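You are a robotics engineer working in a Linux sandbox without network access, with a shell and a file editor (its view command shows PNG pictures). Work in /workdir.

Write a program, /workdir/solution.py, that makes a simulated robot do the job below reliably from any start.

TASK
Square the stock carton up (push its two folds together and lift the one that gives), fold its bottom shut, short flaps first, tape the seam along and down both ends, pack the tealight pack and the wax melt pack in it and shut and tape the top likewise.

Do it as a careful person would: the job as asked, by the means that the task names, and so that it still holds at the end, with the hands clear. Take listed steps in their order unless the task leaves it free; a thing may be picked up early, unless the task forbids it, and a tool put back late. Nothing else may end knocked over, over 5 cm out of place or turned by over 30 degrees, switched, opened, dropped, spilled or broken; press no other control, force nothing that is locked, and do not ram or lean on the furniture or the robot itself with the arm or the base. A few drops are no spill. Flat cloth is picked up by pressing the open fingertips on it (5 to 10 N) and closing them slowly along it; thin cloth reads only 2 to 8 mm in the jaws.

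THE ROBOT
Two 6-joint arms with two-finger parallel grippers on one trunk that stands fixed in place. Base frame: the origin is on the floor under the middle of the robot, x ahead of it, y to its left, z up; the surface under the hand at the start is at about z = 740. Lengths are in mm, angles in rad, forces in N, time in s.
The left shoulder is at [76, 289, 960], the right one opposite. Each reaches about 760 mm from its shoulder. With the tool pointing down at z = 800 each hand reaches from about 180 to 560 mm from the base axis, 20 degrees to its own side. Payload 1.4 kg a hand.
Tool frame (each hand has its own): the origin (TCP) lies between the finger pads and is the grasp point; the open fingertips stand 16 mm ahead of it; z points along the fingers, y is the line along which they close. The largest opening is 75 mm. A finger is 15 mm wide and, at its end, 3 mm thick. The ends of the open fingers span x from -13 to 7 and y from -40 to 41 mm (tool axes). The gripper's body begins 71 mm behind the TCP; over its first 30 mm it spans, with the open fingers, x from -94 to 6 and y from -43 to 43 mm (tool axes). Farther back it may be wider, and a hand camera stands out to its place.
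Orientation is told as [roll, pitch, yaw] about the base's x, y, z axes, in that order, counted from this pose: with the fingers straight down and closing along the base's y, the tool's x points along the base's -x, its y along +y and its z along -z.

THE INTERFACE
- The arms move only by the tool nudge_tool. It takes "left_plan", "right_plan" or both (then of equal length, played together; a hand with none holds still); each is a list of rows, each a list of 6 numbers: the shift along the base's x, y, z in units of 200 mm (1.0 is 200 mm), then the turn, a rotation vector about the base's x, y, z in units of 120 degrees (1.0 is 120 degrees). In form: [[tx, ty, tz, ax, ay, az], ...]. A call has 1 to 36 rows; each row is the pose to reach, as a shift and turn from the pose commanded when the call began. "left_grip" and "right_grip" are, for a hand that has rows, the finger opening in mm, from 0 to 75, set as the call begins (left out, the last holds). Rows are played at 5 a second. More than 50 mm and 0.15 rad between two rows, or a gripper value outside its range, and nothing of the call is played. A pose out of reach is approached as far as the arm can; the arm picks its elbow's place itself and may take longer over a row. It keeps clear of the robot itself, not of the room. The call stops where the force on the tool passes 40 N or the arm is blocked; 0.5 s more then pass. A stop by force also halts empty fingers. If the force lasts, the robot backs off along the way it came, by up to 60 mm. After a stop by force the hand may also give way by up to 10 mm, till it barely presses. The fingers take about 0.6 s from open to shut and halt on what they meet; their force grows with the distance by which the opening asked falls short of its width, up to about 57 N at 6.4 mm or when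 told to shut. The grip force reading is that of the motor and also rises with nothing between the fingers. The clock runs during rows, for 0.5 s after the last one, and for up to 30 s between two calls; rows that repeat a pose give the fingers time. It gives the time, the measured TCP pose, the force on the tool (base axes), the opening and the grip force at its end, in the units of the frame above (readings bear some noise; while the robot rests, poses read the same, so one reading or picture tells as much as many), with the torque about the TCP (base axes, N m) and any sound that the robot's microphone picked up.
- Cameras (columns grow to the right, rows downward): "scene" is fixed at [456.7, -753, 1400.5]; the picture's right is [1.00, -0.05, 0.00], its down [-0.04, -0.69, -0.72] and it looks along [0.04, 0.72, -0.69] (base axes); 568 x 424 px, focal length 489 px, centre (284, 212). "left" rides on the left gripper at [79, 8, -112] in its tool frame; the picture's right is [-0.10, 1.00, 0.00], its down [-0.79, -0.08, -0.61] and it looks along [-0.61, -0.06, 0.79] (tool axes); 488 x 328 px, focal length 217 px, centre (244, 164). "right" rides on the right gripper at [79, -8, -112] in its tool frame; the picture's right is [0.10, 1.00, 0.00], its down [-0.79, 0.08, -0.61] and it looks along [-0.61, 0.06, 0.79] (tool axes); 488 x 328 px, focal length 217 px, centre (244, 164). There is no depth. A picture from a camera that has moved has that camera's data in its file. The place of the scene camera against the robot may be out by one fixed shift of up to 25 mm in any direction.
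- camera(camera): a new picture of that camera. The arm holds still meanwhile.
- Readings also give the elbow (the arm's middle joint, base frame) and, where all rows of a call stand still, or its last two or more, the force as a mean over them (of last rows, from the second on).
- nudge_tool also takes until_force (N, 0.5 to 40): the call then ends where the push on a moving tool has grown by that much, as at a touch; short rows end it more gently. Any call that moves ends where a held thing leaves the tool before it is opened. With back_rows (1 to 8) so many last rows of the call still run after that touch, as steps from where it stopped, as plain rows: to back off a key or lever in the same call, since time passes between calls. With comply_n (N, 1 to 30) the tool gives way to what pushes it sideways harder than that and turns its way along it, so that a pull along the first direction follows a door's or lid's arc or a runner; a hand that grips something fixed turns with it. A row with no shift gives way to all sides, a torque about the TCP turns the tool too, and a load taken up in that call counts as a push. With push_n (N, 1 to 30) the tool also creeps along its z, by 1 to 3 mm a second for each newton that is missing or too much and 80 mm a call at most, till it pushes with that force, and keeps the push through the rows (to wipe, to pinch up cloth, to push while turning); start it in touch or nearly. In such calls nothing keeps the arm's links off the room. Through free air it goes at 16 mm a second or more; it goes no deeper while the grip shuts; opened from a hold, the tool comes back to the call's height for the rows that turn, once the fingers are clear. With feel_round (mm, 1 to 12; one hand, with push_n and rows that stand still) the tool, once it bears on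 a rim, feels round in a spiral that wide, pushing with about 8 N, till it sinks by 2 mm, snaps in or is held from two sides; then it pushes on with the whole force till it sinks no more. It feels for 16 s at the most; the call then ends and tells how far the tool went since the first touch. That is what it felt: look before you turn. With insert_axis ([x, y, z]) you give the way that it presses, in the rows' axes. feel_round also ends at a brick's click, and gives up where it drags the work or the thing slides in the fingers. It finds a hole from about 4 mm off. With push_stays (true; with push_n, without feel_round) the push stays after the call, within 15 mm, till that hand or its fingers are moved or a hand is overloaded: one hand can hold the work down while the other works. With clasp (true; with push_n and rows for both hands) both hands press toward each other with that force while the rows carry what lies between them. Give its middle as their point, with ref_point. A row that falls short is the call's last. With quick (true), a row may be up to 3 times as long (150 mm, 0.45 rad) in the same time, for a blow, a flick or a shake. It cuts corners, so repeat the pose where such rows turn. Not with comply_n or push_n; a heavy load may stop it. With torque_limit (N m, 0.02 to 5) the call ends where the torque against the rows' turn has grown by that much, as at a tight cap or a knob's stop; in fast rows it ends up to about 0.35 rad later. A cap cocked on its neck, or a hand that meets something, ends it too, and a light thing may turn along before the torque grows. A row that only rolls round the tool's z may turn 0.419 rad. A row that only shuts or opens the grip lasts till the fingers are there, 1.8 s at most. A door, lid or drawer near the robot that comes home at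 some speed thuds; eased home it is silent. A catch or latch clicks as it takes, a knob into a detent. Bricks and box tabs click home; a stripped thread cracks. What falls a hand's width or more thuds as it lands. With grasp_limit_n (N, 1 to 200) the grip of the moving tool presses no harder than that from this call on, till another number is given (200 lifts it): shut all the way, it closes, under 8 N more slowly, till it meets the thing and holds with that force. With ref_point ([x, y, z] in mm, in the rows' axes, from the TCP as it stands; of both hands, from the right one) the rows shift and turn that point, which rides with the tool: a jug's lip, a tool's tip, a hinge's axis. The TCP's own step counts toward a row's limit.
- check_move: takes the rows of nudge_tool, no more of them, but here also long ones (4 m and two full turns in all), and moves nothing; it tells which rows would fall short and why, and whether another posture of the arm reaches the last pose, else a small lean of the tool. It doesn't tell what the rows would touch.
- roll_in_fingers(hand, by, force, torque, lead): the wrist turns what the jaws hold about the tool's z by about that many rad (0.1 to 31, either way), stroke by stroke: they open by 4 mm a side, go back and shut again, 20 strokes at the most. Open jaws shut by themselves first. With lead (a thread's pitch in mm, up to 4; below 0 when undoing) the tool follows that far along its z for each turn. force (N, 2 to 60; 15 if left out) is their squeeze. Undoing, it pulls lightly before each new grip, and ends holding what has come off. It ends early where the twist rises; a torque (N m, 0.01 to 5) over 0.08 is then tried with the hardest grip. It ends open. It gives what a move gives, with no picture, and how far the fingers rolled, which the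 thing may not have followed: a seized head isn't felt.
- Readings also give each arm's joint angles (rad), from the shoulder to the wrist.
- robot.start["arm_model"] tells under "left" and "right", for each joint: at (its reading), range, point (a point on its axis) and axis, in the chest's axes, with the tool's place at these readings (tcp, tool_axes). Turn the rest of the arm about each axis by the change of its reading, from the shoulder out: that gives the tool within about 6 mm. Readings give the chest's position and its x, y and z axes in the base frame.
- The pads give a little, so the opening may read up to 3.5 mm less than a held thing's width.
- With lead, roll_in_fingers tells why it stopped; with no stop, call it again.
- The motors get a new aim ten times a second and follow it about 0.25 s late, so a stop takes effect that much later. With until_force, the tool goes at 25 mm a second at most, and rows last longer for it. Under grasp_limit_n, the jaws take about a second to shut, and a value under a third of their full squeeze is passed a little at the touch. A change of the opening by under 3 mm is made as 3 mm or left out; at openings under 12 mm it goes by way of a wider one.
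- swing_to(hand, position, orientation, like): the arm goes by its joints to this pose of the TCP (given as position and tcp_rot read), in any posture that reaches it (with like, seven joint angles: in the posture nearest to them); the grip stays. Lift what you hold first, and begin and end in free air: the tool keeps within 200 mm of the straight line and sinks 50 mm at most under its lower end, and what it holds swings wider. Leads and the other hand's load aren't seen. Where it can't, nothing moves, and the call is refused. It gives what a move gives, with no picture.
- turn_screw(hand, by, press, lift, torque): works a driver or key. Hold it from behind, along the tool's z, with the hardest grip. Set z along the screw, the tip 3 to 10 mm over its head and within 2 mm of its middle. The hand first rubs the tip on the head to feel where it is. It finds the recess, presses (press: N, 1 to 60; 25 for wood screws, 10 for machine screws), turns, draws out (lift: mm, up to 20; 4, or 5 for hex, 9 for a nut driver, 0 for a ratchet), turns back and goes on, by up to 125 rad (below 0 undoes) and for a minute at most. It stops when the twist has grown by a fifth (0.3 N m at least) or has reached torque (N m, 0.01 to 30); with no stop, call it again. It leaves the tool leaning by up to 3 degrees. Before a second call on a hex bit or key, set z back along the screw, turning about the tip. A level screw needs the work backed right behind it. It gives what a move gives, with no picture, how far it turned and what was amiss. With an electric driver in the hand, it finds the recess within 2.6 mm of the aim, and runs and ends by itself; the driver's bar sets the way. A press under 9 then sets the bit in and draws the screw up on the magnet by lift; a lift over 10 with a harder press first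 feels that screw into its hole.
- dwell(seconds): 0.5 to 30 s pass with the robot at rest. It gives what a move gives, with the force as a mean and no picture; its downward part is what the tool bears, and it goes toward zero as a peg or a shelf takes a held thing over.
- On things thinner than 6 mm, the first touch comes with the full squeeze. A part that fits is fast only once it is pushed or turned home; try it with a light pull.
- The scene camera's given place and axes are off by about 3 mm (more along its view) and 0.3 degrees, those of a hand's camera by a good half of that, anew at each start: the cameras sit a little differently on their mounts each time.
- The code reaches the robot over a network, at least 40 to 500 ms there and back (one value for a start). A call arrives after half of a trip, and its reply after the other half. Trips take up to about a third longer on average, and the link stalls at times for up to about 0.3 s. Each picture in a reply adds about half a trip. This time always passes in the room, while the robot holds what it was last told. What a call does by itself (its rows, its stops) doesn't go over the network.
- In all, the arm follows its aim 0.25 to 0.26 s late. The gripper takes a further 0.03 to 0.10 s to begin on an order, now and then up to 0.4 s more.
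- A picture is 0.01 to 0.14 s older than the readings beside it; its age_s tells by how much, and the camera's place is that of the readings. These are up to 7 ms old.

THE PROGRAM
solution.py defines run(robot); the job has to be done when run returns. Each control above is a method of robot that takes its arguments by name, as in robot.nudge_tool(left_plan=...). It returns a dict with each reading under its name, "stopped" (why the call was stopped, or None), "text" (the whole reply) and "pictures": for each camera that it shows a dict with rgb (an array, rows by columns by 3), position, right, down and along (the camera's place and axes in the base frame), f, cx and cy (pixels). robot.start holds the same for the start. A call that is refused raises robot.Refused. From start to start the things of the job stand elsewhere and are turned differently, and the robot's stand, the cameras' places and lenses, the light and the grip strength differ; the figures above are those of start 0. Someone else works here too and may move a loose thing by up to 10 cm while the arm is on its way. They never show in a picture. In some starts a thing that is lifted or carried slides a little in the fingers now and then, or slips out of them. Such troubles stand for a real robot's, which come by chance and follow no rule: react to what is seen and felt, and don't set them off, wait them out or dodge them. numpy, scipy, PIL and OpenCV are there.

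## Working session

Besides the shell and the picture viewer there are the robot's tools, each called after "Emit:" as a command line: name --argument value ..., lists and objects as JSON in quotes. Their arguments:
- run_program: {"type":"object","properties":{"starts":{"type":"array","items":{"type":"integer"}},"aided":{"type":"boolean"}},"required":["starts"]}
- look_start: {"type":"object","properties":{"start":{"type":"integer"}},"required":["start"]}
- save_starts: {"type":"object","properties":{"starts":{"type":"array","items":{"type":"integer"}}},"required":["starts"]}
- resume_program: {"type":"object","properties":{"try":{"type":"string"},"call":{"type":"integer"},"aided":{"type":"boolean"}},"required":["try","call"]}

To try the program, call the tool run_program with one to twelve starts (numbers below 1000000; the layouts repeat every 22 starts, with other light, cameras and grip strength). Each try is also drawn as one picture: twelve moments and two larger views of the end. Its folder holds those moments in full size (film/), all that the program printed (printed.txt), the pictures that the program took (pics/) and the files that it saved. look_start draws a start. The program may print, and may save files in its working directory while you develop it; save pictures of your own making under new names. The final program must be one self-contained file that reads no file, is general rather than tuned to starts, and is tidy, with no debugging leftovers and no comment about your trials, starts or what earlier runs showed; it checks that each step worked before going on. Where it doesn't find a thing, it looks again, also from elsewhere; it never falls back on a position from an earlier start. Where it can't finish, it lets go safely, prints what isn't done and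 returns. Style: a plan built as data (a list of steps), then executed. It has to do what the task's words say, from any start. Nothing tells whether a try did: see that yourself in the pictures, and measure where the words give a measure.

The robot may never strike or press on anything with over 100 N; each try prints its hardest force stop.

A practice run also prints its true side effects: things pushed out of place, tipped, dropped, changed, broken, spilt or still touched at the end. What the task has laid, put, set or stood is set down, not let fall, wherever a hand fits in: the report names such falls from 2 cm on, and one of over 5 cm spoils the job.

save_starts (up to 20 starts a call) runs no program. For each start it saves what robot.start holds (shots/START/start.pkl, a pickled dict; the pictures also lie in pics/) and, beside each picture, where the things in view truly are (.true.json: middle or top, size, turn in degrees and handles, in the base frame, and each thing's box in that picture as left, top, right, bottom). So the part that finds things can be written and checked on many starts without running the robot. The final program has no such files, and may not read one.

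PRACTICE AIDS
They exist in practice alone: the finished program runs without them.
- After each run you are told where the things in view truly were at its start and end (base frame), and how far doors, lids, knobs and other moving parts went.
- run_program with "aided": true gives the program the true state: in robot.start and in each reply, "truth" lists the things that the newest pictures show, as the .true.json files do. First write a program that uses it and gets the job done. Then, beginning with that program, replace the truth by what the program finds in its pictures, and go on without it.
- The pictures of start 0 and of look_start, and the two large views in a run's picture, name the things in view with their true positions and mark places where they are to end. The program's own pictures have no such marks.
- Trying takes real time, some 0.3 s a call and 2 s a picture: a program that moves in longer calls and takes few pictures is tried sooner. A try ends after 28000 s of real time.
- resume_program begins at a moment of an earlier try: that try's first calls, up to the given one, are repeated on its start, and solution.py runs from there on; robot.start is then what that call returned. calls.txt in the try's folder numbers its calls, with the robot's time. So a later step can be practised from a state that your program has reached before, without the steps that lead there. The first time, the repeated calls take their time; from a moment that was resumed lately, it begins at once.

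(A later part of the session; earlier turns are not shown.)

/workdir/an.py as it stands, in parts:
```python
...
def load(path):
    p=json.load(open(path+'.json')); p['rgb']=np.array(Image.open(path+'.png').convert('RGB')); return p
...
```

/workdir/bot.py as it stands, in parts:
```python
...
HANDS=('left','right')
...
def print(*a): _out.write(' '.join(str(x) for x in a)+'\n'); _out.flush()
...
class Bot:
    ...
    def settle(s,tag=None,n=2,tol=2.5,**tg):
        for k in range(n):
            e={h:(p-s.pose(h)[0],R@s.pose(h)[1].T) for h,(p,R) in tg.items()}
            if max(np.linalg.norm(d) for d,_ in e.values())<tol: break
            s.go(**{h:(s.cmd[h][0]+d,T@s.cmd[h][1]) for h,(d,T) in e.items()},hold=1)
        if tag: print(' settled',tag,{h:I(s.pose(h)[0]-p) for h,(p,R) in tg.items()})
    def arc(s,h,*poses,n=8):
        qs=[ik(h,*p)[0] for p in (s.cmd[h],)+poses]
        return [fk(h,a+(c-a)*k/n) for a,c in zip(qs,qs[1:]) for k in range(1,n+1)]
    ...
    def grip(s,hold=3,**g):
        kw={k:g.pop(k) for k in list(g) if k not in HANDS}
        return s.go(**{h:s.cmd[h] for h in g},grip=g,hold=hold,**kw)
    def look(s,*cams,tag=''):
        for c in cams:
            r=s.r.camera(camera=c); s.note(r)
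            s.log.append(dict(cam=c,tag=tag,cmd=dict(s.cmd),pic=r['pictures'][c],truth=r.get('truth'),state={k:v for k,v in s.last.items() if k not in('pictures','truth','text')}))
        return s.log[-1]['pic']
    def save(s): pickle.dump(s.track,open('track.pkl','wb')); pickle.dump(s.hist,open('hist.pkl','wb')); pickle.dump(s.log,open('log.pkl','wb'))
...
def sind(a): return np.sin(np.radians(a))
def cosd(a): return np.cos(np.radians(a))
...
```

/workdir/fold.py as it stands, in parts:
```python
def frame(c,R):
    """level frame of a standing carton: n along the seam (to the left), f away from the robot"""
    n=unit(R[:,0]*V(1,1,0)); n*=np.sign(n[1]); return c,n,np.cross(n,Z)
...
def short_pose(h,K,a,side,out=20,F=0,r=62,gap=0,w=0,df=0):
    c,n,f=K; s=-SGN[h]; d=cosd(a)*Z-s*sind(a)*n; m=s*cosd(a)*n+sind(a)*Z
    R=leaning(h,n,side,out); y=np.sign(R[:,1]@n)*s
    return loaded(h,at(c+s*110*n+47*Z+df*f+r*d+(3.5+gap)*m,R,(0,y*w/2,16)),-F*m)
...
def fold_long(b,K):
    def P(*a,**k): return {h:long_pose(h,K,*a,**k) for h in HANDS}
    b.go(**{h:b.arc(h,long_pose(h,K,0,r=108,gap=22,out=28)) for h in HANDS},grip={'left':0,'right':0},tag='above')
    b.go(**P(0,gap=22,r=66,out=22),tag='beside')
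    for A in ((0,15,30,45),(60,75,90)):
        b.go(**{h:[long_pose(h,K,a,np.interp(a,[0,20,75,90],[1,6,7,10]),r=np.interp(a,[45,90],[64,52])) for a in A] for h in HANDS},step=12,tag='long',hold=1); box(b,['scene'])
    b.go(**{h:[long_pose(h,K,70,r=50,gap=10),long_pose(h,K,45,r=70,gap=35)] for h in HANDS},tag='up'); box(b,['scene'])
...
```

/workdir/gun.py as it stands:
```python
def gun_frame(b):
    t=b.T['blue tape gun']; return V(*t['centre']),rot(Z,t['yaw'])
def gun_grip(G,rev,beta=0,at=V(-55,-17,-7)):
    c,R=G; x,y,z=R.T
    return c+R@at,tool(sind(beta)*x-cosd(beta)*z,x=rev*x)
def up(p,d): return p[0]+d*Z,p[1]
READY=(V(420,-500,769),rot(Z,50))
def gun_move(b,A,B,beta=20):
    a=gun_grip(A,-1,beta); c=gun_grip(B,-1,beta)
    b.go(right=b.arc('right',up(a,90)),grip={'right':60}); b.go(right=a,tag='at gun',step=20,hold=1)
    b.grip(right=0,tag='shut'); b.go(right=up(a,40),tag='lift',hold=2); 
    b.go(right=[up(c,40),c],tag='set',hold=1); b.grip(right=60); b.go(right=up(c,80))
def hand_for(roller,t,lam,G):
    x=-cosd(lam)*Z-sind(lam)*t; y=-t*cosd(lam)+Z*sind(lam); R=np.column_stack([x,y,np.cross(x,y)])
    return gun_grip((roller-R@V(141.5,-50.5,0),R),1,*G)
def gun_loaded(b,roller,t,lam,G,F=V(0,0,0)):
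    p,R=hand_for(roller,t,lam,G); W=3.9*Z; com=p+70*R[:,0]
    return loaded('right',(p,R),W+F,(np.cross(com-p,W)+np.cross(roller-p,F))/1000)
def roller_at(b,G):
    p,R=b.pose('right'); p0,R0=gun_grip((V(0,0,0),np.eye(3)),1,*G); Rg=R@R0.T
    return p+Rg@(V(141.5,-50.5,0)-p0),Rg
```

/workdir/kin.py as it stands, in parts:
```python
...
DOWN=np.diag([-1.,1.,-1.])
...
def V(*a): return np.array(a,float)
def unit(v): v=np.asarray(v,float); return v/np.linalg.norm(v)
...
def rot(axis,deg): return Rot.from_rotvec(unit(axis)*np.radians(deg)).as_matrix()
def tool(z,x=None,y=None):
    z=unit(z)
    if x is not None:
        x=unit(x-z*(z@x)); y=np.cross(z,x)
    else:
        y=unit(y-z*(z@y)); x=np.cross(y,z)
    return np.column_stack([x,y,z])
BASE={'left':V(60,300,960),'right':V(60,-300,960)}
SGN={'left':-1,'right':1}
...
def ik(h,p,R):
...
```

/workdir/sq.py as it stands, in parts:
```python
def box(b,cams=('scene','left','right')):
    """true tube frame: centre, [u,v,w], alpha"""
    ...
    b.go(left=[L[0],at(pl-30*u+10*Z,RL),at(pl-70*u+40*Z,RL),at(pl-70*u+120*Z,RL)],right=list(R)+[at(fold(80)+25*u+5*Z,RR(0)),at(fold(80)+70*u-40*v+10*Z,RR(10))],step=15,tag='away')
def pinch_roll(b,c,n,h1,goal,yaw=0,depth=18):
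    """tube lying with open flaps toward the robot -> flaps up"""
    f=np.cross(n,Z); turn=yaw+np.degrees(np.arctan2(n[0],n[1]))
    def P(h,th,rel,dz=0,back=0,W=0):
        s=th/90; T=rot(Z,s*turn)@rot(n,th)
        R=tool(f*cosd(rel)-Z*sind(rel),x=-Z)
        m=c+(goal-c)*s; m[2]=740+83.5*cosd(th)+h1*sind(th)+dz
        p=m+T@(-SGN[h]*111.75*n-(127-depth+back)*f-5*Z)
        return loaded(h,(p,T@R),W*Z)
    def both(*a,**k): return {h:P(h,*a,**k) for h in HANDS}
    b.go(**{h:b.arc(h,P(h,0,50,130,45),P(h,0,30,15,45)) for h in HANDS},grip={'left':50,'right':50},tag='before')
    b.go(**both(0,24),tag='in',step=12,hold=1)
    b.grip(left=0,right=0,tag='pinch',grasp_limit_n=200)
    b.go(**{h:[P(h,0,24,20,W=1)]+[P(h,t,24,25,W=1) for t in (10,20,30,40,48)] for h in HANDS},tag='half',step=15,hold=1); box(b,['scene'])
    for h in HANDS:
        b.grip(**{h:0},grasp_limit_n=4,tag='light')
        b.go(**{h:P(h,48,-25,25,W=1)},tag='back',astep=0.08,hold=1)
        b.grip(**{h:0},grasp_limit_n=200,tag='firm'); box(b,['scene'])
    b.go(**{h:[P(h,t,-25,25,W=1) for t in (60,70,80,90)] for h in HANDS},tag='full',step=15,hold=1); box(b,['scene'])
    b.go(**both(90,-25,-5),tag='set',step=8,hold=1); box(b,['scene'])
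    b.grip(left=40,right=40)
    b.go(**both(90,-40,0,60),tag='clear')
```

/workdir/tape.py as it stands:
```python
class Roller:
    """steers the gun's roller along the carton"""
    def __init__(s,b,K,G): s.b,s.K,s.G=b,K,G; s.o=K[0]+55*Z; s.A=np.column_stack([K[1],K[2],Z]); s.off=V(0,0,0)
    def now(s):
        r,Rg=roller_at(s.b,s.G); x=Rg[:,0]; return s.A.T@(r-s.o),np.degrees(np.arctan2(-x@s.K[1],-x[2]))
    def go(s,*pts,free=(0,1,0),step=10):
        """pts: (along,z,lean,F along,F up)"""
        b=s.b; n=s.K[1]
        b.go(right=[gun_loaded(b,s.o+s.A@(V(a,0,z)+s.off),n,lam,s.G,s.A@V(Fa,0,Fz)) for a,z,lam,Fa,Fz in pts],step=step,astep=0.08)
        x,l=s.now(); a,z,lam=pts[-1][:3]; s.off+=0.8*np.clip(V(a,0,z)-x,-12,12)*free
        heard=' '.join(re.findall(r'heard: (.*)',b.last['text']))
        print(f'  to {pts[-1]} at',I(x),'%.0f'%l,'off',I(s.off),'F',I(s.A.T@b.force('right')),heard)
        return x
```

```bash
cd /workdir && ls runs | tail -5 && tail -5 runs/047_start9/calls.txt && tail -22 runs/047_start9/out.txt && cat dry.py sh.py last.sh && python3 -c "
import json
for t in json.load(open('shots/9/pics/000_scene.true.json')): print(t)
" | cut -c1-400
```

```text
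043_start9
044_start9
045_start9
046_start9
047_start9
185 301.9 s nudge_tool
186 305.8 s nudge_tool
187 305.9 s camera
188 306.0 s camera
189 306.3 s camera
resume 276.2 276.1
  box (418,-23,870) u (90,-43,0) v (0,-0,-100) a 87.8 n 10 err 1.1 bb=90 fb=90 lb=91 rb=94
[near] t=282.0 | L (278,-18,895) e(-0,-1,1) F(-5,4,-1) w0 | R (502,-141,893) e(2,0,6) F(6,-3,-2) w0
[clasp] t=284.0 | L (284,-23,898) e(-45,17,-35) F(-15,9,-1) w0 | R (498,-139,893) e(45,-22,7) F(16,-6,-3) w0
[turn] t=288.1 | L (350,21,897) e(-5,34,-24) F(-6,10,2) w0 | R (363,-225,900) e(18,-30,-4) F(7,-10,-0) w0
  box (428,-106,872) u (1,-100,2) v (-0,-2,-100) a 87.8 n 10 err 1.4 bb=90 fb=90 lb=91 rb=94
[30] t=290.6 | L (407,22,944) e(3,38,-29) F(-4,10,-1) w0 | R (414,-222,953) e(15,-32,-4) F(-6,-8,-2) w0
  box (472,-108,897) u (-2,-100,5) v (-40,-4,-92) a 87.8 n 10 err 1.7 bb=90 fb=90 lb=91 rb=94
[60] t=293.4 | L (511,18,956) e(16,41,-13) F(-5,9,-1) w0 | R (512,-223,954) e(18,-41,-3) F(-6,-8,-2) w0
  box (548,-108,881) u (-3,-100,0) v (-78,2,-62) a 87.8 n 11 err 1.7 bb=90 bt=4 fb=90 lb=91 rb=94
[90] t=296.2 | L (598,18,906) e(19,50,-12) F(-7,11,1) w0 | R (598,-220,903) e(16,-48,-3) F(-10,-7,-2) w0
  box (591,-105,824) u (-2,-100,0) v (-100,2,0) a 87.8 n 11 err 1.6 bb=90 fb=90 lb=91 rb=94
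[pull] t=298.6 | L (527,21,905) e(23,46,-14) F(8,6,-1) w0 | R (522,-219,903) e(19,-39,-1) F(5,-8,0) w0
  box (518,-103,823) u (-5,-100,0) v (-100,5,-0) a 87.8 n 12 err 1.8 bb=90 fb=90 lb=91 rb=93
[free] t=301.9 | L (458,72,976) e(1,1,-0) F(4,-1,-0) w0 | R (458,-273,978) e(1,-1,4) F(6,-0,-1) w0
  box (516,-103,823) u (-4,-100,0) v (-100,4,0) a 87.8 n 12 err 1.7 bb=90 fb=90 lb=91 rb=93
import sys,os,pickle,json,runpy,glob
from kin import *
class Fake:
    class Refused(Exception): pass
    def __init__(s,i):
        if i.isdigit():
            s.start=pickle.load(open(f'/workdir/shots/{int(i)%22}/start.pkl','rb'))
            s.start['truth']=[t for c in ('scene','left','right') for t in json.load(open(f'/workdir/shots/{int(i)%22}/pics/000_{c}.true.json'))['things']]
        else:
            log=pickle.load(open(i+'/log.pkl','rb')); k=int(sys.argv[2]) if len(sys.argv)>2 else -1
            s.start=dict(log[k]['state'],truth=[t for e in log[:k]+[log[k]] for t in e['truth']],text='',pictures={c:log[k]['pic'] for c in('scene','left','right')})
        s.s=dict(s.start)
    def nudge_tool(s,**a):
        s.s=dict(s.s)
        for h in('left','right'):
            if h+'_plan' in a:
                r=V(*a[h+'_plan'][-1]); p=V(*s.s[h+'_position'])+r[:3]*200; R=Rot.from_rotvec(r[3:]*np.radians(120)).as_matrix()@rpy2R(s.s[h+'_tcp_rot'])
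                s.s[h+'_position']=list(p); s.s[h+'_tcp_rot']=list(R2rpy(R)); s.s[h+'_joint angles']=list(np.insert(ik(h,p,R)[0],2,0))
        return s.s
    def swing_to(s,hand,position,orientation,**k):
        s.s=dict(s.s); s.s[hand+'_position']=position; s.s[hand+'_tcp_rot']=orientation; return s.s
    def camera(s,camera): return dict(s.start,truth=s.start['truth'])
    def dwell(s,seconds): return s.s
os.makedirs('/tmp/dry',exist_ok=True); f=Fake(sys.argv[1]); os.chdir('/tmp/dry')
try: runpy.run_path('/workdir/solution.py')['run'](f)
finally:
    for l in open('out.txt'):
        if '!!' in l: print(l.rstrip())
print('dry ok')
import sys,glob
from an import *
d=sorted(glob.glob('/workdir/runs/*_start'+(sys.argv[4] if len(sys.argv)>4 else '*')))[-1]
fs=sorted(glob.glob(d+'/pics/*.png'))
sel=sys.argv[1]
if ':' in sel or ',' in sel or sel.lstrip('-').isdigit():
    fs=eval('fs['+sel+']') if ':' in sel else [fs[int(i)] for i in sel.split(',') if i]
else: fs=[f for f in fs if sel in f.split('/')[-1]]
ims=[]
for f in fs:
    im=np.array(Image.open(f).convert('RGB')); cv2.putText(im,f.split('/')[-1][:-4],(2,14),0,0.55,(0,255,0),1); ims.append(im)
sheet(ims,'/workdir/v/a.png',int(sys.argv[2]),float(sys.argv[3])); print(len(fs))
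#!/bin/bash
d=$(ls -d /workdir/runs/*_start${1:-*} | sort | tail -1); echo $d; sed 's/ n [0-9]* err [0-9.]*//' $d/out.txt
time_s
things
```

```bash
cd /workdir && cat an.py | head -40; python3 -c "
import json,numpy as np
for i in range(22):
    T={}
    for c in ('scene','left','right'):
        for t in json.load(open(f'shots/{i}/pics/000_{c}.true.json'))['things']: T[t['name']]=t
    if i==9:
        for n,t in T.items(): print({k:v for k,v in t.items() if k not in ('box',)})
    o=f'{i:2d} '
    for n,t in T.items():
        if 'pack' in n:
            c=t['centre']; az=np.degrees(np.arctan2(c[1]-300,c[0]-60)); o+=f\"{n[:4]} ({c[0]:.0f},{c[1]:.0f}) r{np.hypot(c[0]-60,c[1]-300):.0f} yaw {t['yaw']:.0f} rel {(t['yaw']-az+90)%180-90:.0f} | \"
    t=T.get('stock carton')
    if t: o+=f\"carton ({t['centre'][0]:.0f},{t['centre'][1]:.0f}) {t['yaw']:.0f} \"
    o+=' '.join(f\"{n[:8]}({t['centre'][0]:.0f},{t['centre'][1]:.0f})\" for n,t in T.items() if 'pack' not in n and 'carton' not in n and 'centre' in t)
    print(o)
" | cut -c1-260
```

```text
import pickle,cv2,sys
from kin import *
from scipy.optimize import least_squares
from PIL import Image
np.set_printoptions(precision=2,suppress=True,linewidth=200)
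def cam(p): return V(*p['position']),np.column_stack([p['right'],p['down'],p['along']])
def proj(p,P,C=None):
    c,R=C or cam(p); q=(np.atleast_2d(P)-c)@R
    return np.column_stack([p['cx']+p['f']*q[:,0]/q[:,2],p['cy']+p['f']*q[:,1]/q[:,2]])
def merged(log):
    T={}
    for e in log:
        for t in e['truth'] or []: T[t['name'].replace('stock carton ','')]=t
    return T
def sheet(ims,out,cols=3,s=1):
    h=max(i.shape[0] for i in ims);w=max(i.shape[1] for i in ims)
    W=np.zeros((h*((len(ims)+cols-1)//cols),w*cols,3),np.uint8)
    for j,i in enumerate(ims): W[(j//cols)*h:(j//cols)*h+i.shape[0],(j%cols)*w:(j%cols)*w+i.shape[1]]=i
    if s!=1: W=cv2.resize(W,None,fx=s,fy=s,interpolation=cv2.INTER_CUBIC if s>1 else cv2.INTER_AREA)
    Image.fromarray(W).save(out)
import json
def load(path):
    p=json.load(open(path+'.json')); p['rgb']=np.array(Image.open(path+'.png').convert('RGB')); return p
def rectify(p,o,a,b,n=(400,300),s=0.5,C=None):
    i,j=np.meshgrid(np.arange(n[0])-n[0]/2,np.arange(n[1])-n[1]/2)
    P=o+i.reshape(-1,1)*s*a-j.reshape(-1,1)*s*b
    uv=(proj(p,P,C)-0.5).astype(np.float32).reshape(n[1],n[0],2)
    return cv2.remap(p['rgb'],uv[...,0],uv[...,1],cv2.INTER_CUBIC)
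def grid(im,s,step=20):
    im=im.copy();h,w=im.shape[:2]
    for k in range(-20,21):
        x=int(w/2+k*step/s);y=int(h/2-k*step/s)
        for kk in range(-20,21): cv2.circle(im,(x,int(h/2-kk*step/s)),1,(255,0,0),-1)
        cv2.putText(im,str(k*step),(x-10,12),0,0.35,(255,0,0)); cv2.putText(im,str(k*step),(0,y+4),0,0.35,(255,0,0))
    return im
 0 teal (432,136) r407 yaw -108 rel -84 | wax  (639,92) r615 yaw 118 rel -42 | blue tap(502,-491)
 1 teal (445,49) r460 yaw 107 rel -40 | wax  (568,13) r583 yaw 178 rel 27 | carton (461,-206) -82 blue tap(502,-591)
 2 teal (393,104) r386 yaw -40 rel -10 | wax  (697,109) r665 yaw -178 rel 19 | carton (495,-125) -59 blue tap(502,-541)
 3 teal (532,343) r474 yaw 118 rel -67 | wax  (650,89) r627 yaw -68 rel -48 | carton (406,-32) -77 blue tap(502,-441)
 4 teal (589,176) r543 yaw -163 rel 30 | wax  (741,151) r697 yaw 85 rel -83 | carton (501,-134) -87 
 5 teal (493,261) r435 yaw 87 rel -88 | wax  (638,84) r617 yaw -38 rel -18 | 
 6 teal (497,168) r457 yaw -83 rel -66 | wax  (463,28) r486 yaw -127 rel 87 | carton (516,-173) -99 blue tap(552,-591)
 7 teal (391,160) r359 yaw 0 rel 23 | wax  (543,82) r530 yaw -11 rel 13 | carton (520,-113) -101 blue tap(502,-541)
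 8 teal (505,80) r496 yaw -163 rel 43 | wax  (364,87) r371 yaw 104 rel -41 | carton (404,-184) -83 blue tap(452,-541)
{'name': 'stock carton', 'centre': [473.0, -70.0, 742.0], 'size': [220.0, 101.0, 4.0], 'yaw': -90.0, 'tilt': 0, 'foot_top_z': [740.0, 743.0]}
{'name': 'tealight pack', 'centre': [422.0, 255.0, 760.0], 'size': [125.0, 46.0, 40.0], 'yaw': 95.0, 'tilt': 0, 'foot_top_z': [740.0, 780.0]}
{'name': 'stock carton inside', 'top': [428.0, -70.0, 823.0], 'size': [208.0, 148.0], 'yaw': -90.0}
{'name': 'wax melt pack', 'centre': [617.0, 223.0, 758.0], 'size': [95.0, 54.0, 36.0], 'yaw': -167.0, 'tilt': 0, 'foot_top_z': [740.0, 776.0]}
{'name': 'blue tape gun', 'centre': [502.0, -491.0, 769.0], 'size': [307.0, 125.0, 58.0], 'yaw': 10.0, 'tilt': 0, 'foot_top_z': [740.0, 798.0], 'handles': [[413.0, -524.0, 769.0]]}
{'name': 'stock carton back bottom flap', 'centre': [382.0, -230.0, 751.0], 'handles': [[349.0, -266.0, 751.0]], 'moves': 'turns', 'axis': [0.0, -1.0, 0.0], 'pivot': [422.0, -230.0, 751.0], 'now': 0.0, 'shut_open': [90.0, 0.0]}
{'name': 'stock carton back wall', 'centre': [473.0, -230.0, 751.0], 'moves': 'turns', 'axis': [-1.0, 0.0, 0.0], 'pivot': [473.0, -340.0, 749.0], 'now': 178.0, 'shut_open': [90.0, 0.0]}
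{'name': 'stock carton back top flap', 'centre': [564.0, -230.0, 751.0], 'handles': [[597.0, -230.0, 751.0]], 'moves': 'turns', 'axis': [0.0, 1.0, 0.0], 'pivot': [524.0, -230.0, 751.0], 'now': 0.0, 'shut_open': [90.0, 0.0]}
 9 teal (422,255) r365 yaw 95 rel -78 | wax  (617,223) r562 yaw -167 rel 21 | carton (473,-70) -90 blue tap(502,-491)
10 teal (418,133) r395 yaw 67 rel -88 | wax  (519,56) r520 yaw 108 rel -44 | carton (497,-201) -78 
11 teal (363,115) r355 yaw 99 rel -50 | wax  (600,87) r580 yaw -24 rel -2 | 
12 teal (516,253) r458 yaw 102 rel -72 | wax  (708,231) r652 yaw -140 rel 46 | carton (501,32) -92 
13 teal (496,52) r502 yaw -30 rel -0 | wax  (493,261) r435 yaw -14 rel -9 | 
14 teal (582,51) r578 yaw 149 rel -5 | wax  (739,185) r689 yaw 57 rel 67 | carton (525,-159) -107 blue tap(552,-541)
15 teal (408,130) r387 yaw -120 rel 86 | wax  (608,167) r564 yaw -15 rel -1 | carton (354,-166) -85 
16 teal (560,274) r501 yaw -148 rel 35 | wax  (542,145) r506 yaw 109 rel -53 | carton (437,-45) -77 
17 teal (345,75) r363 yaw -157 rel 61 | wax  (528,133) r497 yaw 154 rel -6 | carton (454,-121) -117 blue tap(452,-591)
18 teal (451,261) r393 yaw -166 rel 20 | wax  (483,146) r450 yaw 62 rel 82 | carton (408,-108) 16 
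19 teal (506,135) r476 yaw -25 rel -5 | wax  (581,7) r598 yaw -163 rel 46 | blue tap(502,-641)
20 teal (459,174) r418 yaw -77 rel -59 | wax  (617,169) r572 yaw 140 rel -27 | carton (511,-115) -80 
21 teal (457,21) r485 yaw -123 rel -88 | wax  (620,131) r585 yaw -55 rel -38 | carton (494,-215) -78 blue tap(502,-591)
```

```bash
cd /workdir
cat > pack.py <<'E'
def pack_grip(c,ax,beta): return c,tool(-Z*cosd(beta)-ax*sind(beta),x=ax)
def pack_of(b,name):
    t=b.T[name]; c=V(*t['centre']); ax=rot(Z,t['yaw'])@X; r=unit((c-BASE['left'])*V(1,1,0))
    return c+4*Z,ax*np.sign(ax@rot(Z,0)@-r),t['size']
def pick_pack(b,name,beta):
    c,ax,size=pack_of(b,name); g=pack_grip(c,ax,beta)
    b.go(left=b.arc('left',up(g,70)),grip={'left':75}); b.go(left=g,step=20,hold=1); b.settle('pack',left=g)
    b.grip(left=0,grasp_limit_n=12,hold=5,tag='shut'); b.go(left=up(g,40),tag='lift',hold=2)
    return c,size
def stage(b,name,beta,to):
    c,size=pick_pack(b,name,beta); g=pack_grip(V(*to,c[2]),-X,beta)
    b.go(left=[up(g,40),up(g,-1)],hold=1,tag='down'); b.grip(left=75); b.go(left=up(g,70))
def put_in(b,name,K,side,beta=-5):
    c,n,f=K; c0,size=pick_pack(b,name,beta); z=c0[2]+7
    def P(s,z): return pack_grip(V(c[0],c[1],z)+s*f+3*n,n,beta)
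    b.go(left=[up(b.cmd['left'],150),P(0,960)],tag='over'); b.settle('over',left=P(0,960)); b.look('left','scene')
    b.go(left=P(0,z+50),step=20,tag='in'); b.go(left=P(side,z+50),step=15,hold=1); b.go(left=P(side,z-2),step=12,hold=1,tag='down'); b.look('left')
    b.grip(left=size[1]+10,tag='open'); b.go(left=[P(side,z+50),P(0,z+60),P(0,945)],step=20,tag='out'); b.look('left')
    print([(k,t['centre'],t['yaw'],t['tilt']) for k,t in b.T.items() if 'pack' in k])
def top_short(b,K):
    def P(h,a,F=0,gap=0,w=75,r=None,side=None):
        A=[20,45,70,90,120,160]
        return short_pose(h,K,a,side or np.interp(a,A,[35,28,22,20,18,10]),22,F,r or np.interp(a,A,[66,63,58,55,55,48]),gap,-w,-10)
    b.go(**{h:b.arc(h,P(h,-15,r=115,gap=25)) for h in HANDS},grip={'left':75,'right':75},tag='above')
    b.go(**{h:P(h,-15,gap=20) for h in HANDS},tag='beside')
    for A in ((-10,10,30,55),(70,85,100,115)):
        b.go(**{h:[P(h,a,np.interp(a,[-10,20],[1,5.5])) for a in A] for h in HANDS},step=12,tag='fold',hold=1); box(b,['scene'])
    b.go(**{h:P(h,135,5,w=55) for h in HANDS},grip={'left':55,'right':55},hold=2,step=8,tag='135'); box(b,['scene','left'])
    b.go(**{h:P(h,120) for h in HANDS},grip={'left':75,'right':75},step=10)
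    b.go(**{h:[P(h,90),P(h,60,gap=15),P(h,0,r=100,gap=20)] for h in HANDS},tag='off'); box(b,['scene','left'])
E
cat > e4.py <<'E'
def spread(b,K):
    pass
def run(robot):
    b=Bot(robot,'047_start9')
    c,R,a=box(b); n=unit(R[:,0]*V(1,1,0)); n*=np.sign(n[1])
    pinch_roll(b,c,n,55,V(420,0,0),spread=35)
    b.go(right=b.arc('right',(V(380,-260,1000),DOWN)),left=b.arc('left',(V(400,250,980),DOWN)))
    K=frame(*box(b)[:2]); b.save()
    if K[0][0]>480: K=(V(420,0,795),Y,X)
    stage(b,'wax melt pack',25,(420,370)); b.look('left')
    put_in(b,'tealight pack',K,30); b.save()
    K2=frame(*box(b)[:2]); K=K2 if K2[0][0]<480 else K
    put_in(b,'wax melt pack',K,-32); b.save()
    K2=frame(*box(b)[:2]); K=K2 if K2[0][0]<480 else K
    top_short(b,K); b.save()
    K2=frame(*box(b)[:2]); K=K2 if K2[0][0]<480 else K
    fold_long(b,K); b.save()
E
python3 - <<'E'
s=open('/workdir/sq.py').read()
s=s.replace("def pinch_roll(b,c,n,h1,goal,yaw=0,depth=18):","def pinch_roll(b,c,n,h1,goal,yaw=0,depth=18,spread=0):")
s=s.replace("""    b.grip(left=40,right=40)
    b.go(**both(90,-40,0,60),tag='clear')""","""    if spread:
        def S(h,a,back=0):
            p,R=P(h,90,-25,0,back); n1=rot(Z,turn)@n; H=V(goal[0],goal[1],740+h1+47)-SGN[h]*110*n1; T=rot(np.cross(n1,Z),SGN[h]*a)
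            return H+T@(p-H),T@R
        b.go(**{h:[S(h,a) for a in (12,24,spread,spread/2)] for h in HANDS},tag='spread',hold=1)
        b.grip(left=40,right=40); b.go(**{h:S(h,spread/2,60) for h in HANDS},tag='clear'); return
    b.grip(left=40,right=40)
    b.go(**both(90,-40,0,60),tag='clear')""")
open('/workdir/sq.py','w').write(s)
E
./mk.sh sq.py fold.py gun.py tape.py clasp.py pack.py e4.py && python3 dry.py runs/047_start9
```

```text
  !! out of reach over left 4 of 14 10 [0.64, 0.8, 0.81, 1.58, 1.64, -0.9] [0.78, 1.12, 0.24, 1.84, 1.63, -0.79]
  !! out of reach in left 4 of 7 0 [0.78, 1.16, 0.24, 1.81, 1.63, -0.79] [0.78, 1.19, 0.39, 1.62, 1.63, -0.79]
  !! out of reach None left 2 of 3 1 [0.74, 1.38, 0.24, 1.58, 1.64, -0.83] [0.74, 1.38, 0.24, 1.58, 1.64, -0.83]
  !! out of reach down left 3 of 6 0 [0.74, 1.4, 0.24, 1.56, 1.64, -0.83] [0.74, 1.44, 0.24, 1.52, 1.64, -0.83]
  !! out of reach out left 7 of 11 1 [0.74, 1.42, 0.24, 1.54, 1.64, -0.83] [0.78, 1.15, 0.24, 1.81, 1.63, -0.79]
  !! out of reach None left 24 of 24 0 [0.75, 1.16, 0.24, 1.81, 1.63, -0.74] [0.1, 1.39, 0.24, 1.59, 1.54, 0.33]
  !! out of reach None left 7 of 7 0 [0.1, 1.42, 0.24, 1.57, 1.54, 0.33] [0.1, 1.51, 0.24, 1.48, 1.54, 0.33]
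  !! out of reach shut left 6 of 6 0 [0.1, 1.51, 0.24, 1.48, 1.54, 0.33] [0.1, 1.51, 0.24, 1.48, 1.54, 0.33]
  !! out of reach lift left 4 of 4 0 [0.1, 1.48, 0.24, 1.51, 1.54, 0.33] [0.1, 1.44, 0.24, 1.54, 1.54, 0.33]
  !! out of reach over left 22 of 22 0 [0.1, 1.39, 0.24, 1.59, 1.54, 0.33] [0.78, 1.12, 0.24, 1.84, 1.63, -0.79]
  !! out of reach in left 5 of 8 0 [0.78, 1.15, 0.24, 1.81, 1.63, -0.79] [0.78, 1.16, 0.49, 1.56, 1.63, -0.79]
  !! out of reach out left 4 of 11 7 [0.78, 1.25, 0.24, 1.71, 1.63, -0.79] [0.78, 1.15, 0.24, 1.81, 1.63, -0.79]
  !! out of reach above left 5 of 22 0 [0.75, 1.14, 0.24, 1.8, 1.61, -0.75] [0.61, 0.93, 0.62, 1.55, 1.5, -0.58]
dry ok
```

```bash
cd /workdir && cat > /tmp/r.py <<'E'
import sys; sys.path.insert(0,'/workdir')
from kin import *
def sind(a): return np.sin(np.radians(a))
def cosd(a): return np.cos(np.radians(a))
def pg(c,ax,beta): return c,tool(-Z*cosd(beta)-ax*sind(beta),x=ax)
print('radial reach by lean (x=-r), z=762, 830, 960')
for beta in (0,5,10,20,30,40,50,60):
    print(beta,[ (lambda L:(min(L),max(L)) if L else None)([r for r in range(100,800,5) if ik('left',*pg(V(60+r,300,z),-X,beta))[1]>0.04]) for z in (762,830,960)])
print('tangential x')
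for beta in (0,):
    print(beta,[ (lambda L:(min(L),max(L)) if L else None)([r for r in range(100,800,5) if ik('left',*pg(V(60+r,300,z),Y,beta))[1]>0.04]) for z in (762,830,960)])
for cx,cy in ((420,0),(400,30),(400,60),(390,80),(420,80)):
  for beta in (-5,0,5,10):
    print((cx,cy),beta,[round(float(ik('left',*pg(V(cx+s,cy,z),Y,beta))[1]),2) for s,z in ((0,960),(0,900),(30,820),(30,770))])
E
python3 /tmp/r.py
```

```text
radial reach by lean (x=-r), z=762, 830, 960
0 [(100, 485), (100, 475), (100, 395)]
5 [(100, 505), (100, 495), (100, 430)]
10 [(105, 525), (100, 515), (100, 465)]
20 [(150, 570), (100, 560), (100, 510)]
30 [(195, 610), (100, 600), (100, 555)]
40 [(235, 650), (190, 645), (100, 605)]
50 [(275, 685), (255, 680), (100, 650)]
60 [(320, 715), (300, 715), (155, 690)]
tangential x
0 [(100, 525), (100, 515), (100, 440)]
(420, 0) -5 [-0.3, -0.2, -0.07, 0.0]
(420, 0) 0 [-0.26, -0.01, 0.06, 0.14]
(420, 0) 5 [-0.22, 0.16, 0.19, 0.27]
(420, 0) 10 [-0.05, 0.28, 0.32, 0.4]
(400, 30) -5 [-0.25, 0.11, 0.28, 0.35]
(400, 30) 0 [-0.07, 0.21, 0.4, 0.48]
(400, 30) 5 [0.05, 0.31, 0.5, 0.61]
(400, 30) 10 [0.16, 0.41, 0.6, 0.74]
(400, 60) -5 [-0.06, 0.2, 0.39, 0.53]
(400, 60) 0 [0.04, 0.29, 0.48, 0.62]
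(400, 60) 5 [0.13, 0.37, 0.56, 0.71]
(400, 60) 10 [0.21, 0.45, 0.65, 0.79]
(390, 80) -5 [0.03, 0.27, 0.46, 0.61]
(390, 80) 0 [0.11, 0.34, 0.55, 0.69]
(390, 80) 5 [0.18, 0.42, 0.62, 0.77]
(390, 80) 10 [0.26, 0.49, 0.7, 0.85]
(420, 80) -5 [-0.07, 0.19, 0.37, 0.51]
(420, 80) 0 [0.02, 0.27, 0.46, 0.6]
(420, 80) 5 [0.11, 0.35, 0.54, 0.69]
(420, 80) 10 [0.18, 0.42, 0.62, 0.76]
```

```bash
cd /workdir && python3 - <<'E'
s=open('pack.py').read()
s=s.replace("""    def P(s,z): return pack_grip(V(c[0],c[1],z)+s*f+3*n,n,beta)
    b.go(left=[up(b.cmd['left'],150),P(0,960)],tag='over'); b.settle('over',left=P(0,960)); b.look('left','scene')
    b.go(left=P(0,z+50),step=20,tag='in');""","""    def P(s,z,dn=3,db=0): return pack_grip(V(c[0],c[1],z)+s*f+dn*n,n,beta+db)
    b.go(left=b.arc('left',P(0,965,230,10),P(0,965,20,12)),tag='over'); b.look('left','scene')
    b.go(left=[P(0,900),P(0,z+50)],step=20,tag='in');""").replace("P(0,z+60),P(0,945)]","P(0,z+60),P(0,900),P(0,955,20,12)]").replace("b.go(left=b.arc('left',up(g,70)),grip","b.go(left=b.arc('left',pack_grip(V(360,260,965),-X,15),up(g,70)),grip")
open('pack.py','w').write(s)
s=open('e4.py').read()
s=s.replace("V(420,0,0)","V(405,30,0)").replace("V(420,0,795)","V(405,30,795)").replace("b.look('left')\n","b.look('left')\n    if b.T['wax melt pack']['centre'][0]>500: b.T['wax melt pack'].update(centre=[420,370,758],yaw=0)\n",1)
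open('e4.py','w').write(s)
E
./mk.sh sq.py fold.py gun.py tape.py clasp.py pack.py e4.py && python3 dry.py runs/047_start9
```

```text
dry ok
```

Emit:
resume_program --try "047_start9" --call 189 --aided true

```text
start 9: the program ran to its end; ended at 447 s after 93 calls; force stops 0; side effects: none; picture: runs/048_start9/film.png
truly, at the start (base frame, mm): stock carton middle [473.0, -70.0, 742.0], turned -90.0 degrees; tealight pack middle [422.0, 255.0, 760.0], turned 95.0 degrees; stock carton inside top [428.0, -70.0, 823.0], turned -90.0 degrees; wax melt pack middle [617.0, 223.0, 758.0], turned -167.0 degrees; blue tape gun middle [502.0, -491.0, 769.0], turned 10.0 degrees; stock carton back bottom flap middle [382.0, -230.0, 751.0], turned to 0.0 degrees (shut 90.0, open 0.0); stock carton back wall middle [473.0, -230.0, 751.0], turned to 178.0 degrees (shut 90.0, open 0.0); stock carton back top flap middle [564.0, -230.0, 751.0], turned to 0.0 degrees (shut 90.0, open 0.0)
truly, at the end (base frame, mm): stock carton middle [611.0, 18.0, 792.0], turned -62.0 degrees; tealight pack middle [428.0, -78.0, 760.0], turned 100.0 degrees; wax melt pack middle [373.0, 24.0, 758.0], turned 82.0 degrees; stock carton back top flap middle [469.0, -65.0, 884.0], turned to -1.3 degrees (shut 90.0, open 0.0); stock carton left top flap middle [488.0, 75.0, 880.0], turned to 0.2 degrees (shut 90.0, open 0.0); stock carton front top flap middle [612.0, 18.0, 884.0], turned to -0.6 degrees (shut 90.0, open 0.0); stock carton back wall middle [469.0, -64.0, 792.0], turned to 92.2 degrees (shut 90.0, open 0.0); stock carton left wall middle [488.0, 75.0, 792.0], turned to 87.8 degrees (shut 90.0, open 0.0); stock carton right top flap middle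 [593.0, -123.0, 880.0], turned to -1.3 degrees (shut 90.0, open 0.0); stock carton right wall middle [593.0, -122.0, 792.0], turned to 87.8 degrees (shut 90.0, open 0.0); carton leaflet middle [867.0, -150.0, 873.0], turned -90.0 degrees
truly, parts that move: stock carton back bottom flap turns from 90 (shut) to 0 (open) degrees: 0 at the start, 0 to 90.4 on the way, 90.3 at the end; stock carton back wall turns from 90 (shut) to 0 (open) degrees: 178 at the start, 92.2 to 178 on the way, 92.2 at the end; stock carton back top flap turns from 90 (shut) to 0 (open) degrees: 0 at the start, -3.1 to 4.4 on the way, -1.3 at the end; stock carton left bottom flap turns from 90 (shut) to 0 (open) degrees: 91.3 at the start, 90 to 91.3 on the way, 90 at the end; stock carton left wall turns from 90 (shut) to 0 (open) degrees: 87.8 at the start, 87.8 to 87.8 on the way, 87.8 at the end; stock carton front bottom flap turns from 90 (shut) to 0 (open) degrees: 90.3 at the start, 90.2 to 90.3 on the way, 90.2 at the end; stock carton left top flap turns from 90 (shut) to 0 (open) degrees: 0.9 at the start, 0.2 to 0.9 on the way, 0.2 at the end; stock carton front top flap turns from 90 (shut) to 0 (open) degrees: 0.7 at the start, -0.6 to 3 on the way, -0.6 at the end
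```

```bash
cd /workdir && ./last.sh | cut -c1-200 | head -60
```

```text
/workdir/runs/048_start9
resume 305.8 306.3
  box (516,-103,823) u (-4,-100,0) v (-100,4,0) a 87.8 bb=90 fb=90
[before] t=312.8 | L (366,16,832) e(-0,1,-1) F(0,3,3) w50 | R (360,-208,839) e(3,-0,6) F(0,-1,4) w50
[in] t=314.4 | L (413,13,819) e(2,-0,0) F(-3,2,3) w50 | R (405,-209,826) e(2,1,8) F(-4,-1,3) w50
[pinch] t=316.2 | L (416,10,824) e(5,-3,5) F(-2,1,2) w2 | R (405,-209,826) e(2,1,7) F(-3,-1,2) w0
[half] t=319.7 | L (388,78,943) e(4,-3,0) F(-4,2,-2) w2 | R (381,-140,949) e(1,1,7) F(-4,-3,-2) w0
  box (476,-44,839) u (-8,-100,-4) v (-71,3,70) a 87.8 bb=90 fb=90 lb=90
[light] t=321.3 | L (386,79,942) e(3,-2,-0) F(-0,-0,0) w3
[stopped stopped in row 8 (left hand): the held thing left the tool; the commanded pose is now the measured one] t=324.0 | L (385,80,944) e(0,1,-2) F(-0,1,0) w0
[firm] t=325.4 | L (385,80,944) e(0,-0,1) F(3,-2,0) w0
  box (543,-49,793) u (-6,-100,-0) v (0,-0,100) a 87.8 bb=90 fb=90
[light] t=326.9 | R (381,-140,950) e(1,1,8) F(-0,-1,-1) w0
[back] t=330.0 | R (381,-142,955) e(0,-1,10) F(2,2,1) w0
[firm] t=331.4 | R (381,-142,956) e(0,-1,10) F(3,1,1) w0
  box (543,-49,793) u (-6,-100,-0) v (0,-0,100) a 87.8 bb=90 fb=90
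[full] t=333.9 | L (402,140,934) e(-1,-1,2) F(-5,3,-2) w0 | R (403,-82,940) e(1,-2,8) F(-6,-6,-3) w0
  box (543,-49,793) u (-6,-100,-0) v (0,-0,100) a 87.8 bb=90 fb=90
[set] t=335.9 | L (398,142,898) e(-2,-0,-0) F(0,-1,2) w0 | R (400,-84,907) e(0,-2,8) F(1,1,2) w0
  box (543,-49,793) u (-6,-100,-0) v (0,-0,100) a 87.8 bb=90 fb=90
[spread] t=338.7 | L (402,162,905) e(2,2,5) F(-3,1,-2) w0 | R (401,-102,908) e(1,-2,7) F(-3,-2,-0) w0
[clear] t=341.9 | L (400,176,960) e(-0,-2,2) F(-2,-1,-4) w40 | R (400,-120,966) e(-0,-2,8) F(-1,0,-4) w40
  box (543,-49,793) u (-6,-100,-0) v (0,-0,100) a 87.8 bb=90 fb=90 lb=90 rb=91
 settled pack {'left': '(-2,0,-1)'}
[shut] t=354.8 | L (615,224,757) e(-2,1,-5) F(-8,1,1) w54
[lift] t=356.2 | L (611,224,795) e(-6,1,-7) F(-4,1,-3) w54
[down] t=359.3 | L (416,368,761) e(-4,-2,-0) F(1,-1,1) w54
 settled pack {'left': '(-0,1,2)'}
[shut] t=373.1 | L (419,257,764) e(-3,2,-0) F(-3,2,1) w46
[lift] t=374.5 | L (422,255,804) e(0,0,0) F(-1,0,-4) w46
[over] t=378.5 | L (401,48,962) e(-4,-2,-3) F(-10,8,-6) w46
[in] t=381.0 | L (404,32,817) e(-1,-1,-4) F(1,-1,1) w46
[down] t=384.0 | L (444,25,784) e(9,-8,15) F(-0,-1,4) w46
     > the left forearm leant on something, up to 6 N
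[open] t=385.8 | L (444,25,784) e(9,-8,15) F(-1,-1,5) w56
     > the left forearm leant on something, up to 6 N
[out] t=388.8 | L (405,48,953) e(-0,-2,-2) F(1,-2,1) w56
     > the left forearm leant on something, up to 4 N
[('tealight pack', [447.0, 15.0, 760.0], 86.0, 0), ('wax melt pack', [418.0, 369.0, 758.0], 178.0, 0)]
  box (575,-55,793) u (-10,-100,0) v (-0,0,100) a 87.8 fb=90 lb=90 rb=91
 settled pack {'left': '(-1,1,0)'}
[shut] t=399.7 | L (417,369,762) e(-1,0,-0) F(-1,0,2) w54
[lift] t=401.1 | L (417,369,800) e(-1,0,-2) F(-1,0,-3) w54
[over] t=406.6 | L (402,48,963) e(-2,-1,-2) F(5,-2,1) w54
[in] t=409.3 | L (404,32,816) e(-1,-1,-4) F(-3,3,1) w54
[down] t=412.5 | L (372,34,765) e(-2,1,-2) F(2,1,0) w54
[open] t=414.1 | L (372,34,765) e(-2,1,-2) F(0,0,0) w64
[out] t=417.1 | L (406,49,954) e(0,-1,-1) F(6,-5,2) w64
[('tealight pack', [444.0, -76.0, 760.0], 87.0, 0), ('wax melt pack', [378.0, 23.0, 758.0], 88.0, 0)]
  box (575,-55,793) u (-10,-100,0) v (-0,0,100) a 87.8 fb=90 lb=90 rb=91
[above] t=422.4 | L (389,237,937) e(-0,1,0) F(4,-0,1) w75 | R (390,-179,944) e(1,-2,7) F(6,1,1) w75
[beside] t=423.4 | L (388,220,891) e(-1,1,0) F(-0,1,2) w75 | R (389,-162,899) e(0,-3,9) F(-1,-1,3) w75
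[fold] t=426.6 | L (379,128,869) e(2,-0,1) F(-4,3,-1) w75 | R (379,-71,875) e(2,-2,8) F(-4,-4,0) w75
  box (575,-55,793) u (-10,-100,0) v (-0,0,100) a 87.8 fb=90 lb=90 rb=91
[fold] t=429.2 | L (370,149,805) e(-1,0,-1) F(-0,0,2) w75 | R (370,-95,809) e(-1,-2,6) F(-1,-0,2) w75
  box (575,-55,793) u (-10,-100,0) v (-0,0,100) a 87.8 fb=90 lb=90 rb=91
[135] t=430.9 | L (373,155,798) e(-1,1,-2) F(-2,2,1) w57 | R (374,-100,804) e(-0,-2,7) F(-4,-2,0) w55
  box (575,-55,793) u (-10,-100,0) v (-0,0,100) a 87.8 fb=90 lb=90 rb=91
[off] t=434.4 | L (390,203,933) e(1,-0,1) F(-0,-1,-4) w75 | R (388,-145,938) e(-1,-2,6) F(4,3,-1) w75
  box (575,-55,793) u (-10,-100,0) v (-0,0,100) a 87.8 fb=90 rb=91
```

View /workdir/runs/048_start9/film.png

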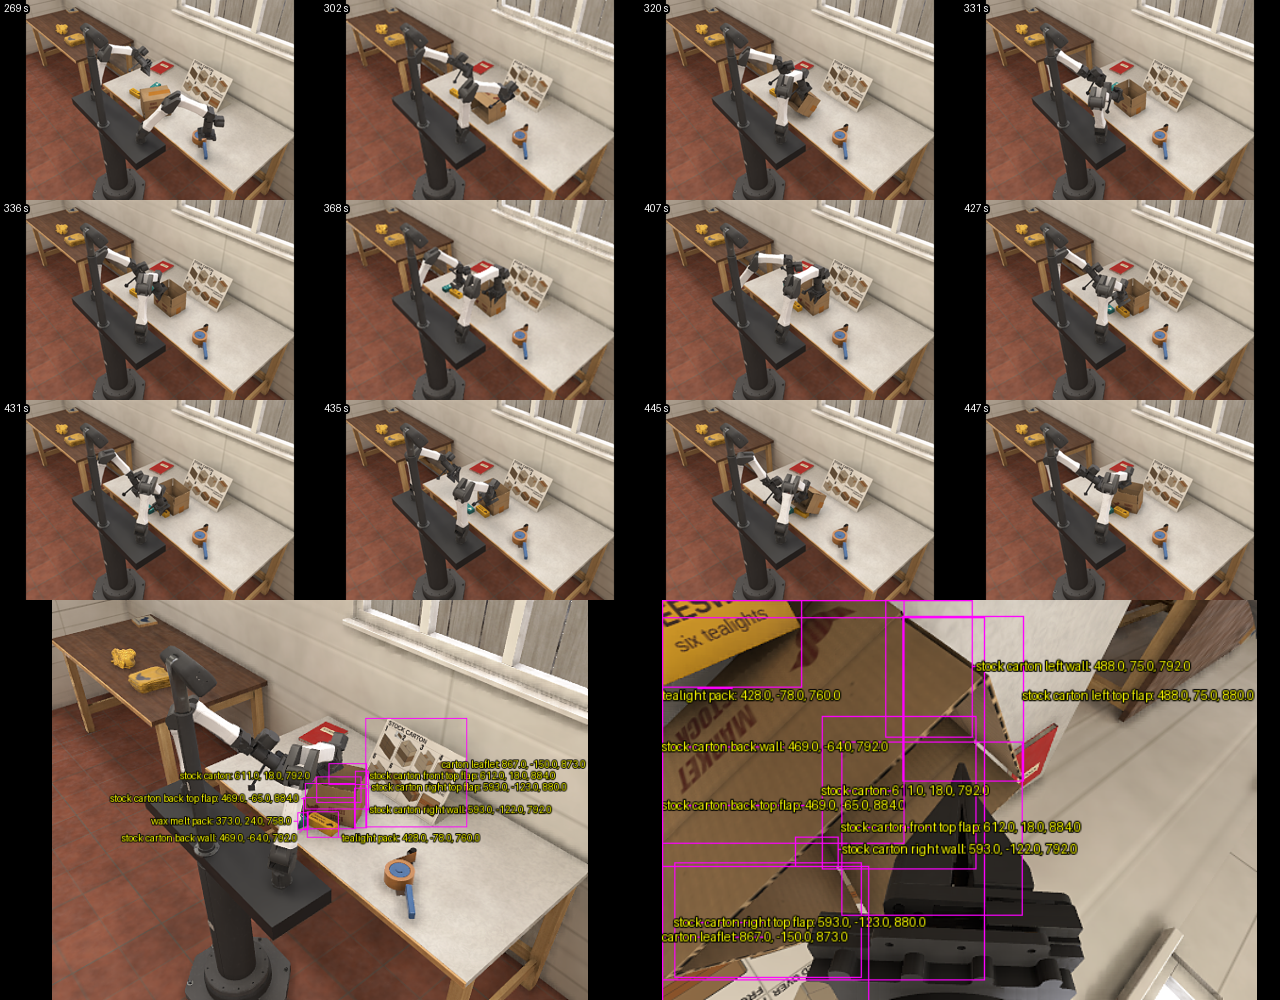

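```bash
cd /workdir && grep -A22 '^\[before' runs/025_start9/out.txt | cut -c1-150; ls runs/048_start9/pics | head -20; python3 - <<'E'
import pickle
L=pickle.load(open('/workdir/runs/048_start9/log.pkl','rb'))
for e in L[:8]: print(e['cam'],e['state']['time_s'],e['pic'].get('age_s'),e['state']['left_grip_width'],e['state']['left_grip_force'],e['state']['right_grip_width'],e['state']['right_grip_force'])
L=pickle.load(open('/workdir/runs/025_start9/log.pkl','rb'))
for e in L[-11:]: print(e['cam'],e['state']['time_s'],e['pic'].get('age_s'),e['state']['left_grip_width'],e['state']['left_grip_force'],e['state']['right_grip_width'],e['state']['right_grip_force'])
E
python3 sh.py 0,1,2,3 2 1
```

```text
[before] t=46.9 | L (362,44,837) e(3,-2,3) F(4,-2,0) w51 | R (346,-173,836) e(2,3,2) F(1,-0,4) w50
[in] t=48.5 | L (401,45,819) e(-3,1,0) F(-3,2,2) w51 | R (386,-180,819) e(-2,-1,0) F(-2,1,3) w50
[pinch] t=50.4 | L (403,45,820) e(-2,1,1) F(-2,2,1) w2 | R (388,-179,819) e(-0,0,0) F(-1,-1,1) w2
[half] t=54.4 | L (399,38,998) e(-5,2,-1) F(-8,7,-6) w2 | R (394,-188,998) e(-2,-1,-0) F(-5,-2,-4) w2
  box (488,-81,902) u (1,-100,2) v (68,-1,-73) a 84.7 n 12 err 0.7 
[light] t=56.0 | L (400,37,998) e(-4,2,-1) F(-6,4,-5) w3
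[back] t=59.0 | L (404,35,992) e(-1,0,-10) F(4,-4,-0) w3
[firm] t=60.4 | L (404,35,992) e(-1,0,-10) F(3,-3,-0) w2
  box (489,-78,905) u (-0,-100,-2) v (68,1,-73) a 87.1 n 12 err 0.7 
[light] t=61.9 | R (396,-187,999) e(-1,-0,0) F(-2,-0,-2) w3
[back] t=64.9 | R (397,-186,997) e(-2,-1,-6) F(4,1,2) w3
[firm] t=66.3 | R (396,-187,997) e(-2,-1,-6) F(3,1,1) w2
  box (494,-76,909) u (3,-100,-1) v (69,2,-72) a 85.9 n 12 err 0.8 
[full] t=68.9 | L (443,33,1010) e(-3,2,1) F(-7,6,-5) w2 | R (446,-193,1008) e(-1,-1,0) F(-6,-1,-3) w2
  box (458,-79,880) u (6,-100,-4) v (6,4,-100) a 84.0 n 12 err 0.7 
[set] t=70.8 | L (446,35,997) e(1,3,22) F(4,-3,10) w2 | R (449,-191,1003) e(4,1,28) F(1,1,11) w2
  box (458,-77,872) u (6,-100,-0) v (2,0,-100) a 84.5 n 12 err 0.9 ft=5
[clear] t=73.8 | L (446,33,1035) e(1,2,-5) F(1,-2,2) w40 | R (445,-192,1038) e(-0,-0,-2) F(2,1,2) w40
  box (459,-77,871) u (6,-100,-0) v (0,0,-100) a 84.5 n 12 err 0.8 
232_right.json
232_right.png
233_scene.json
233_scene.png
234_left.json
234_left.png
235_right.json
235_right.png
240_scene.json
240_scene.png
244_scene.json
244_scene.png
248_scene.json
248_scene.png
250_scene.json
250_scene.png
252_scene.json
252_scene.png
257_scene.json
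257_scene.png
scene 306.3 0.093 75.1 0.0 75.1 0.0
left 306.3 0.094 75.1 0.0 75.1 0.0
right 306.3 0.072 75.1 0.0 75.1 0.0
scene 319.7 0.098 2.2 53.0 0.0 28.5
scene 325.4 0.08 0.0 42.9 0.0 28.7
scene 331.4 0.076 0.0 43.9 0.0 28.5
scene 333.9 0.097 0.0 43.3 0.0 28.6
scene 335.9 0.095 0.0 43.3 0.0 29.1
scene 41.1 0.085 0.0 40.6 0.0 39.0
left 41.1 0.076 0.0 40.6 0.0 39.0
right 41.1 0.078 0.0 40.6 0.0 39.0
scene 54.4 0.097 2.5 56.2 2.5 56.2
scene 60.4 0.083 2.5 56.3 2.5 56.1
scene 66.3 0.079 2.5 55.9 2.5 55.6
scene 68.9 0.103 2.5 55.4 2.5 55.1
scene 70.8 0.091 2.5 56.0 2.5 56.6
scene 73.8 0.093 39.6 0.0 39.6 0.1
left 73.8 0.094 39.6 0.0 39.6 0.1
right 73.8 0.072 39.6 0.0 39.6 0.1
4
```

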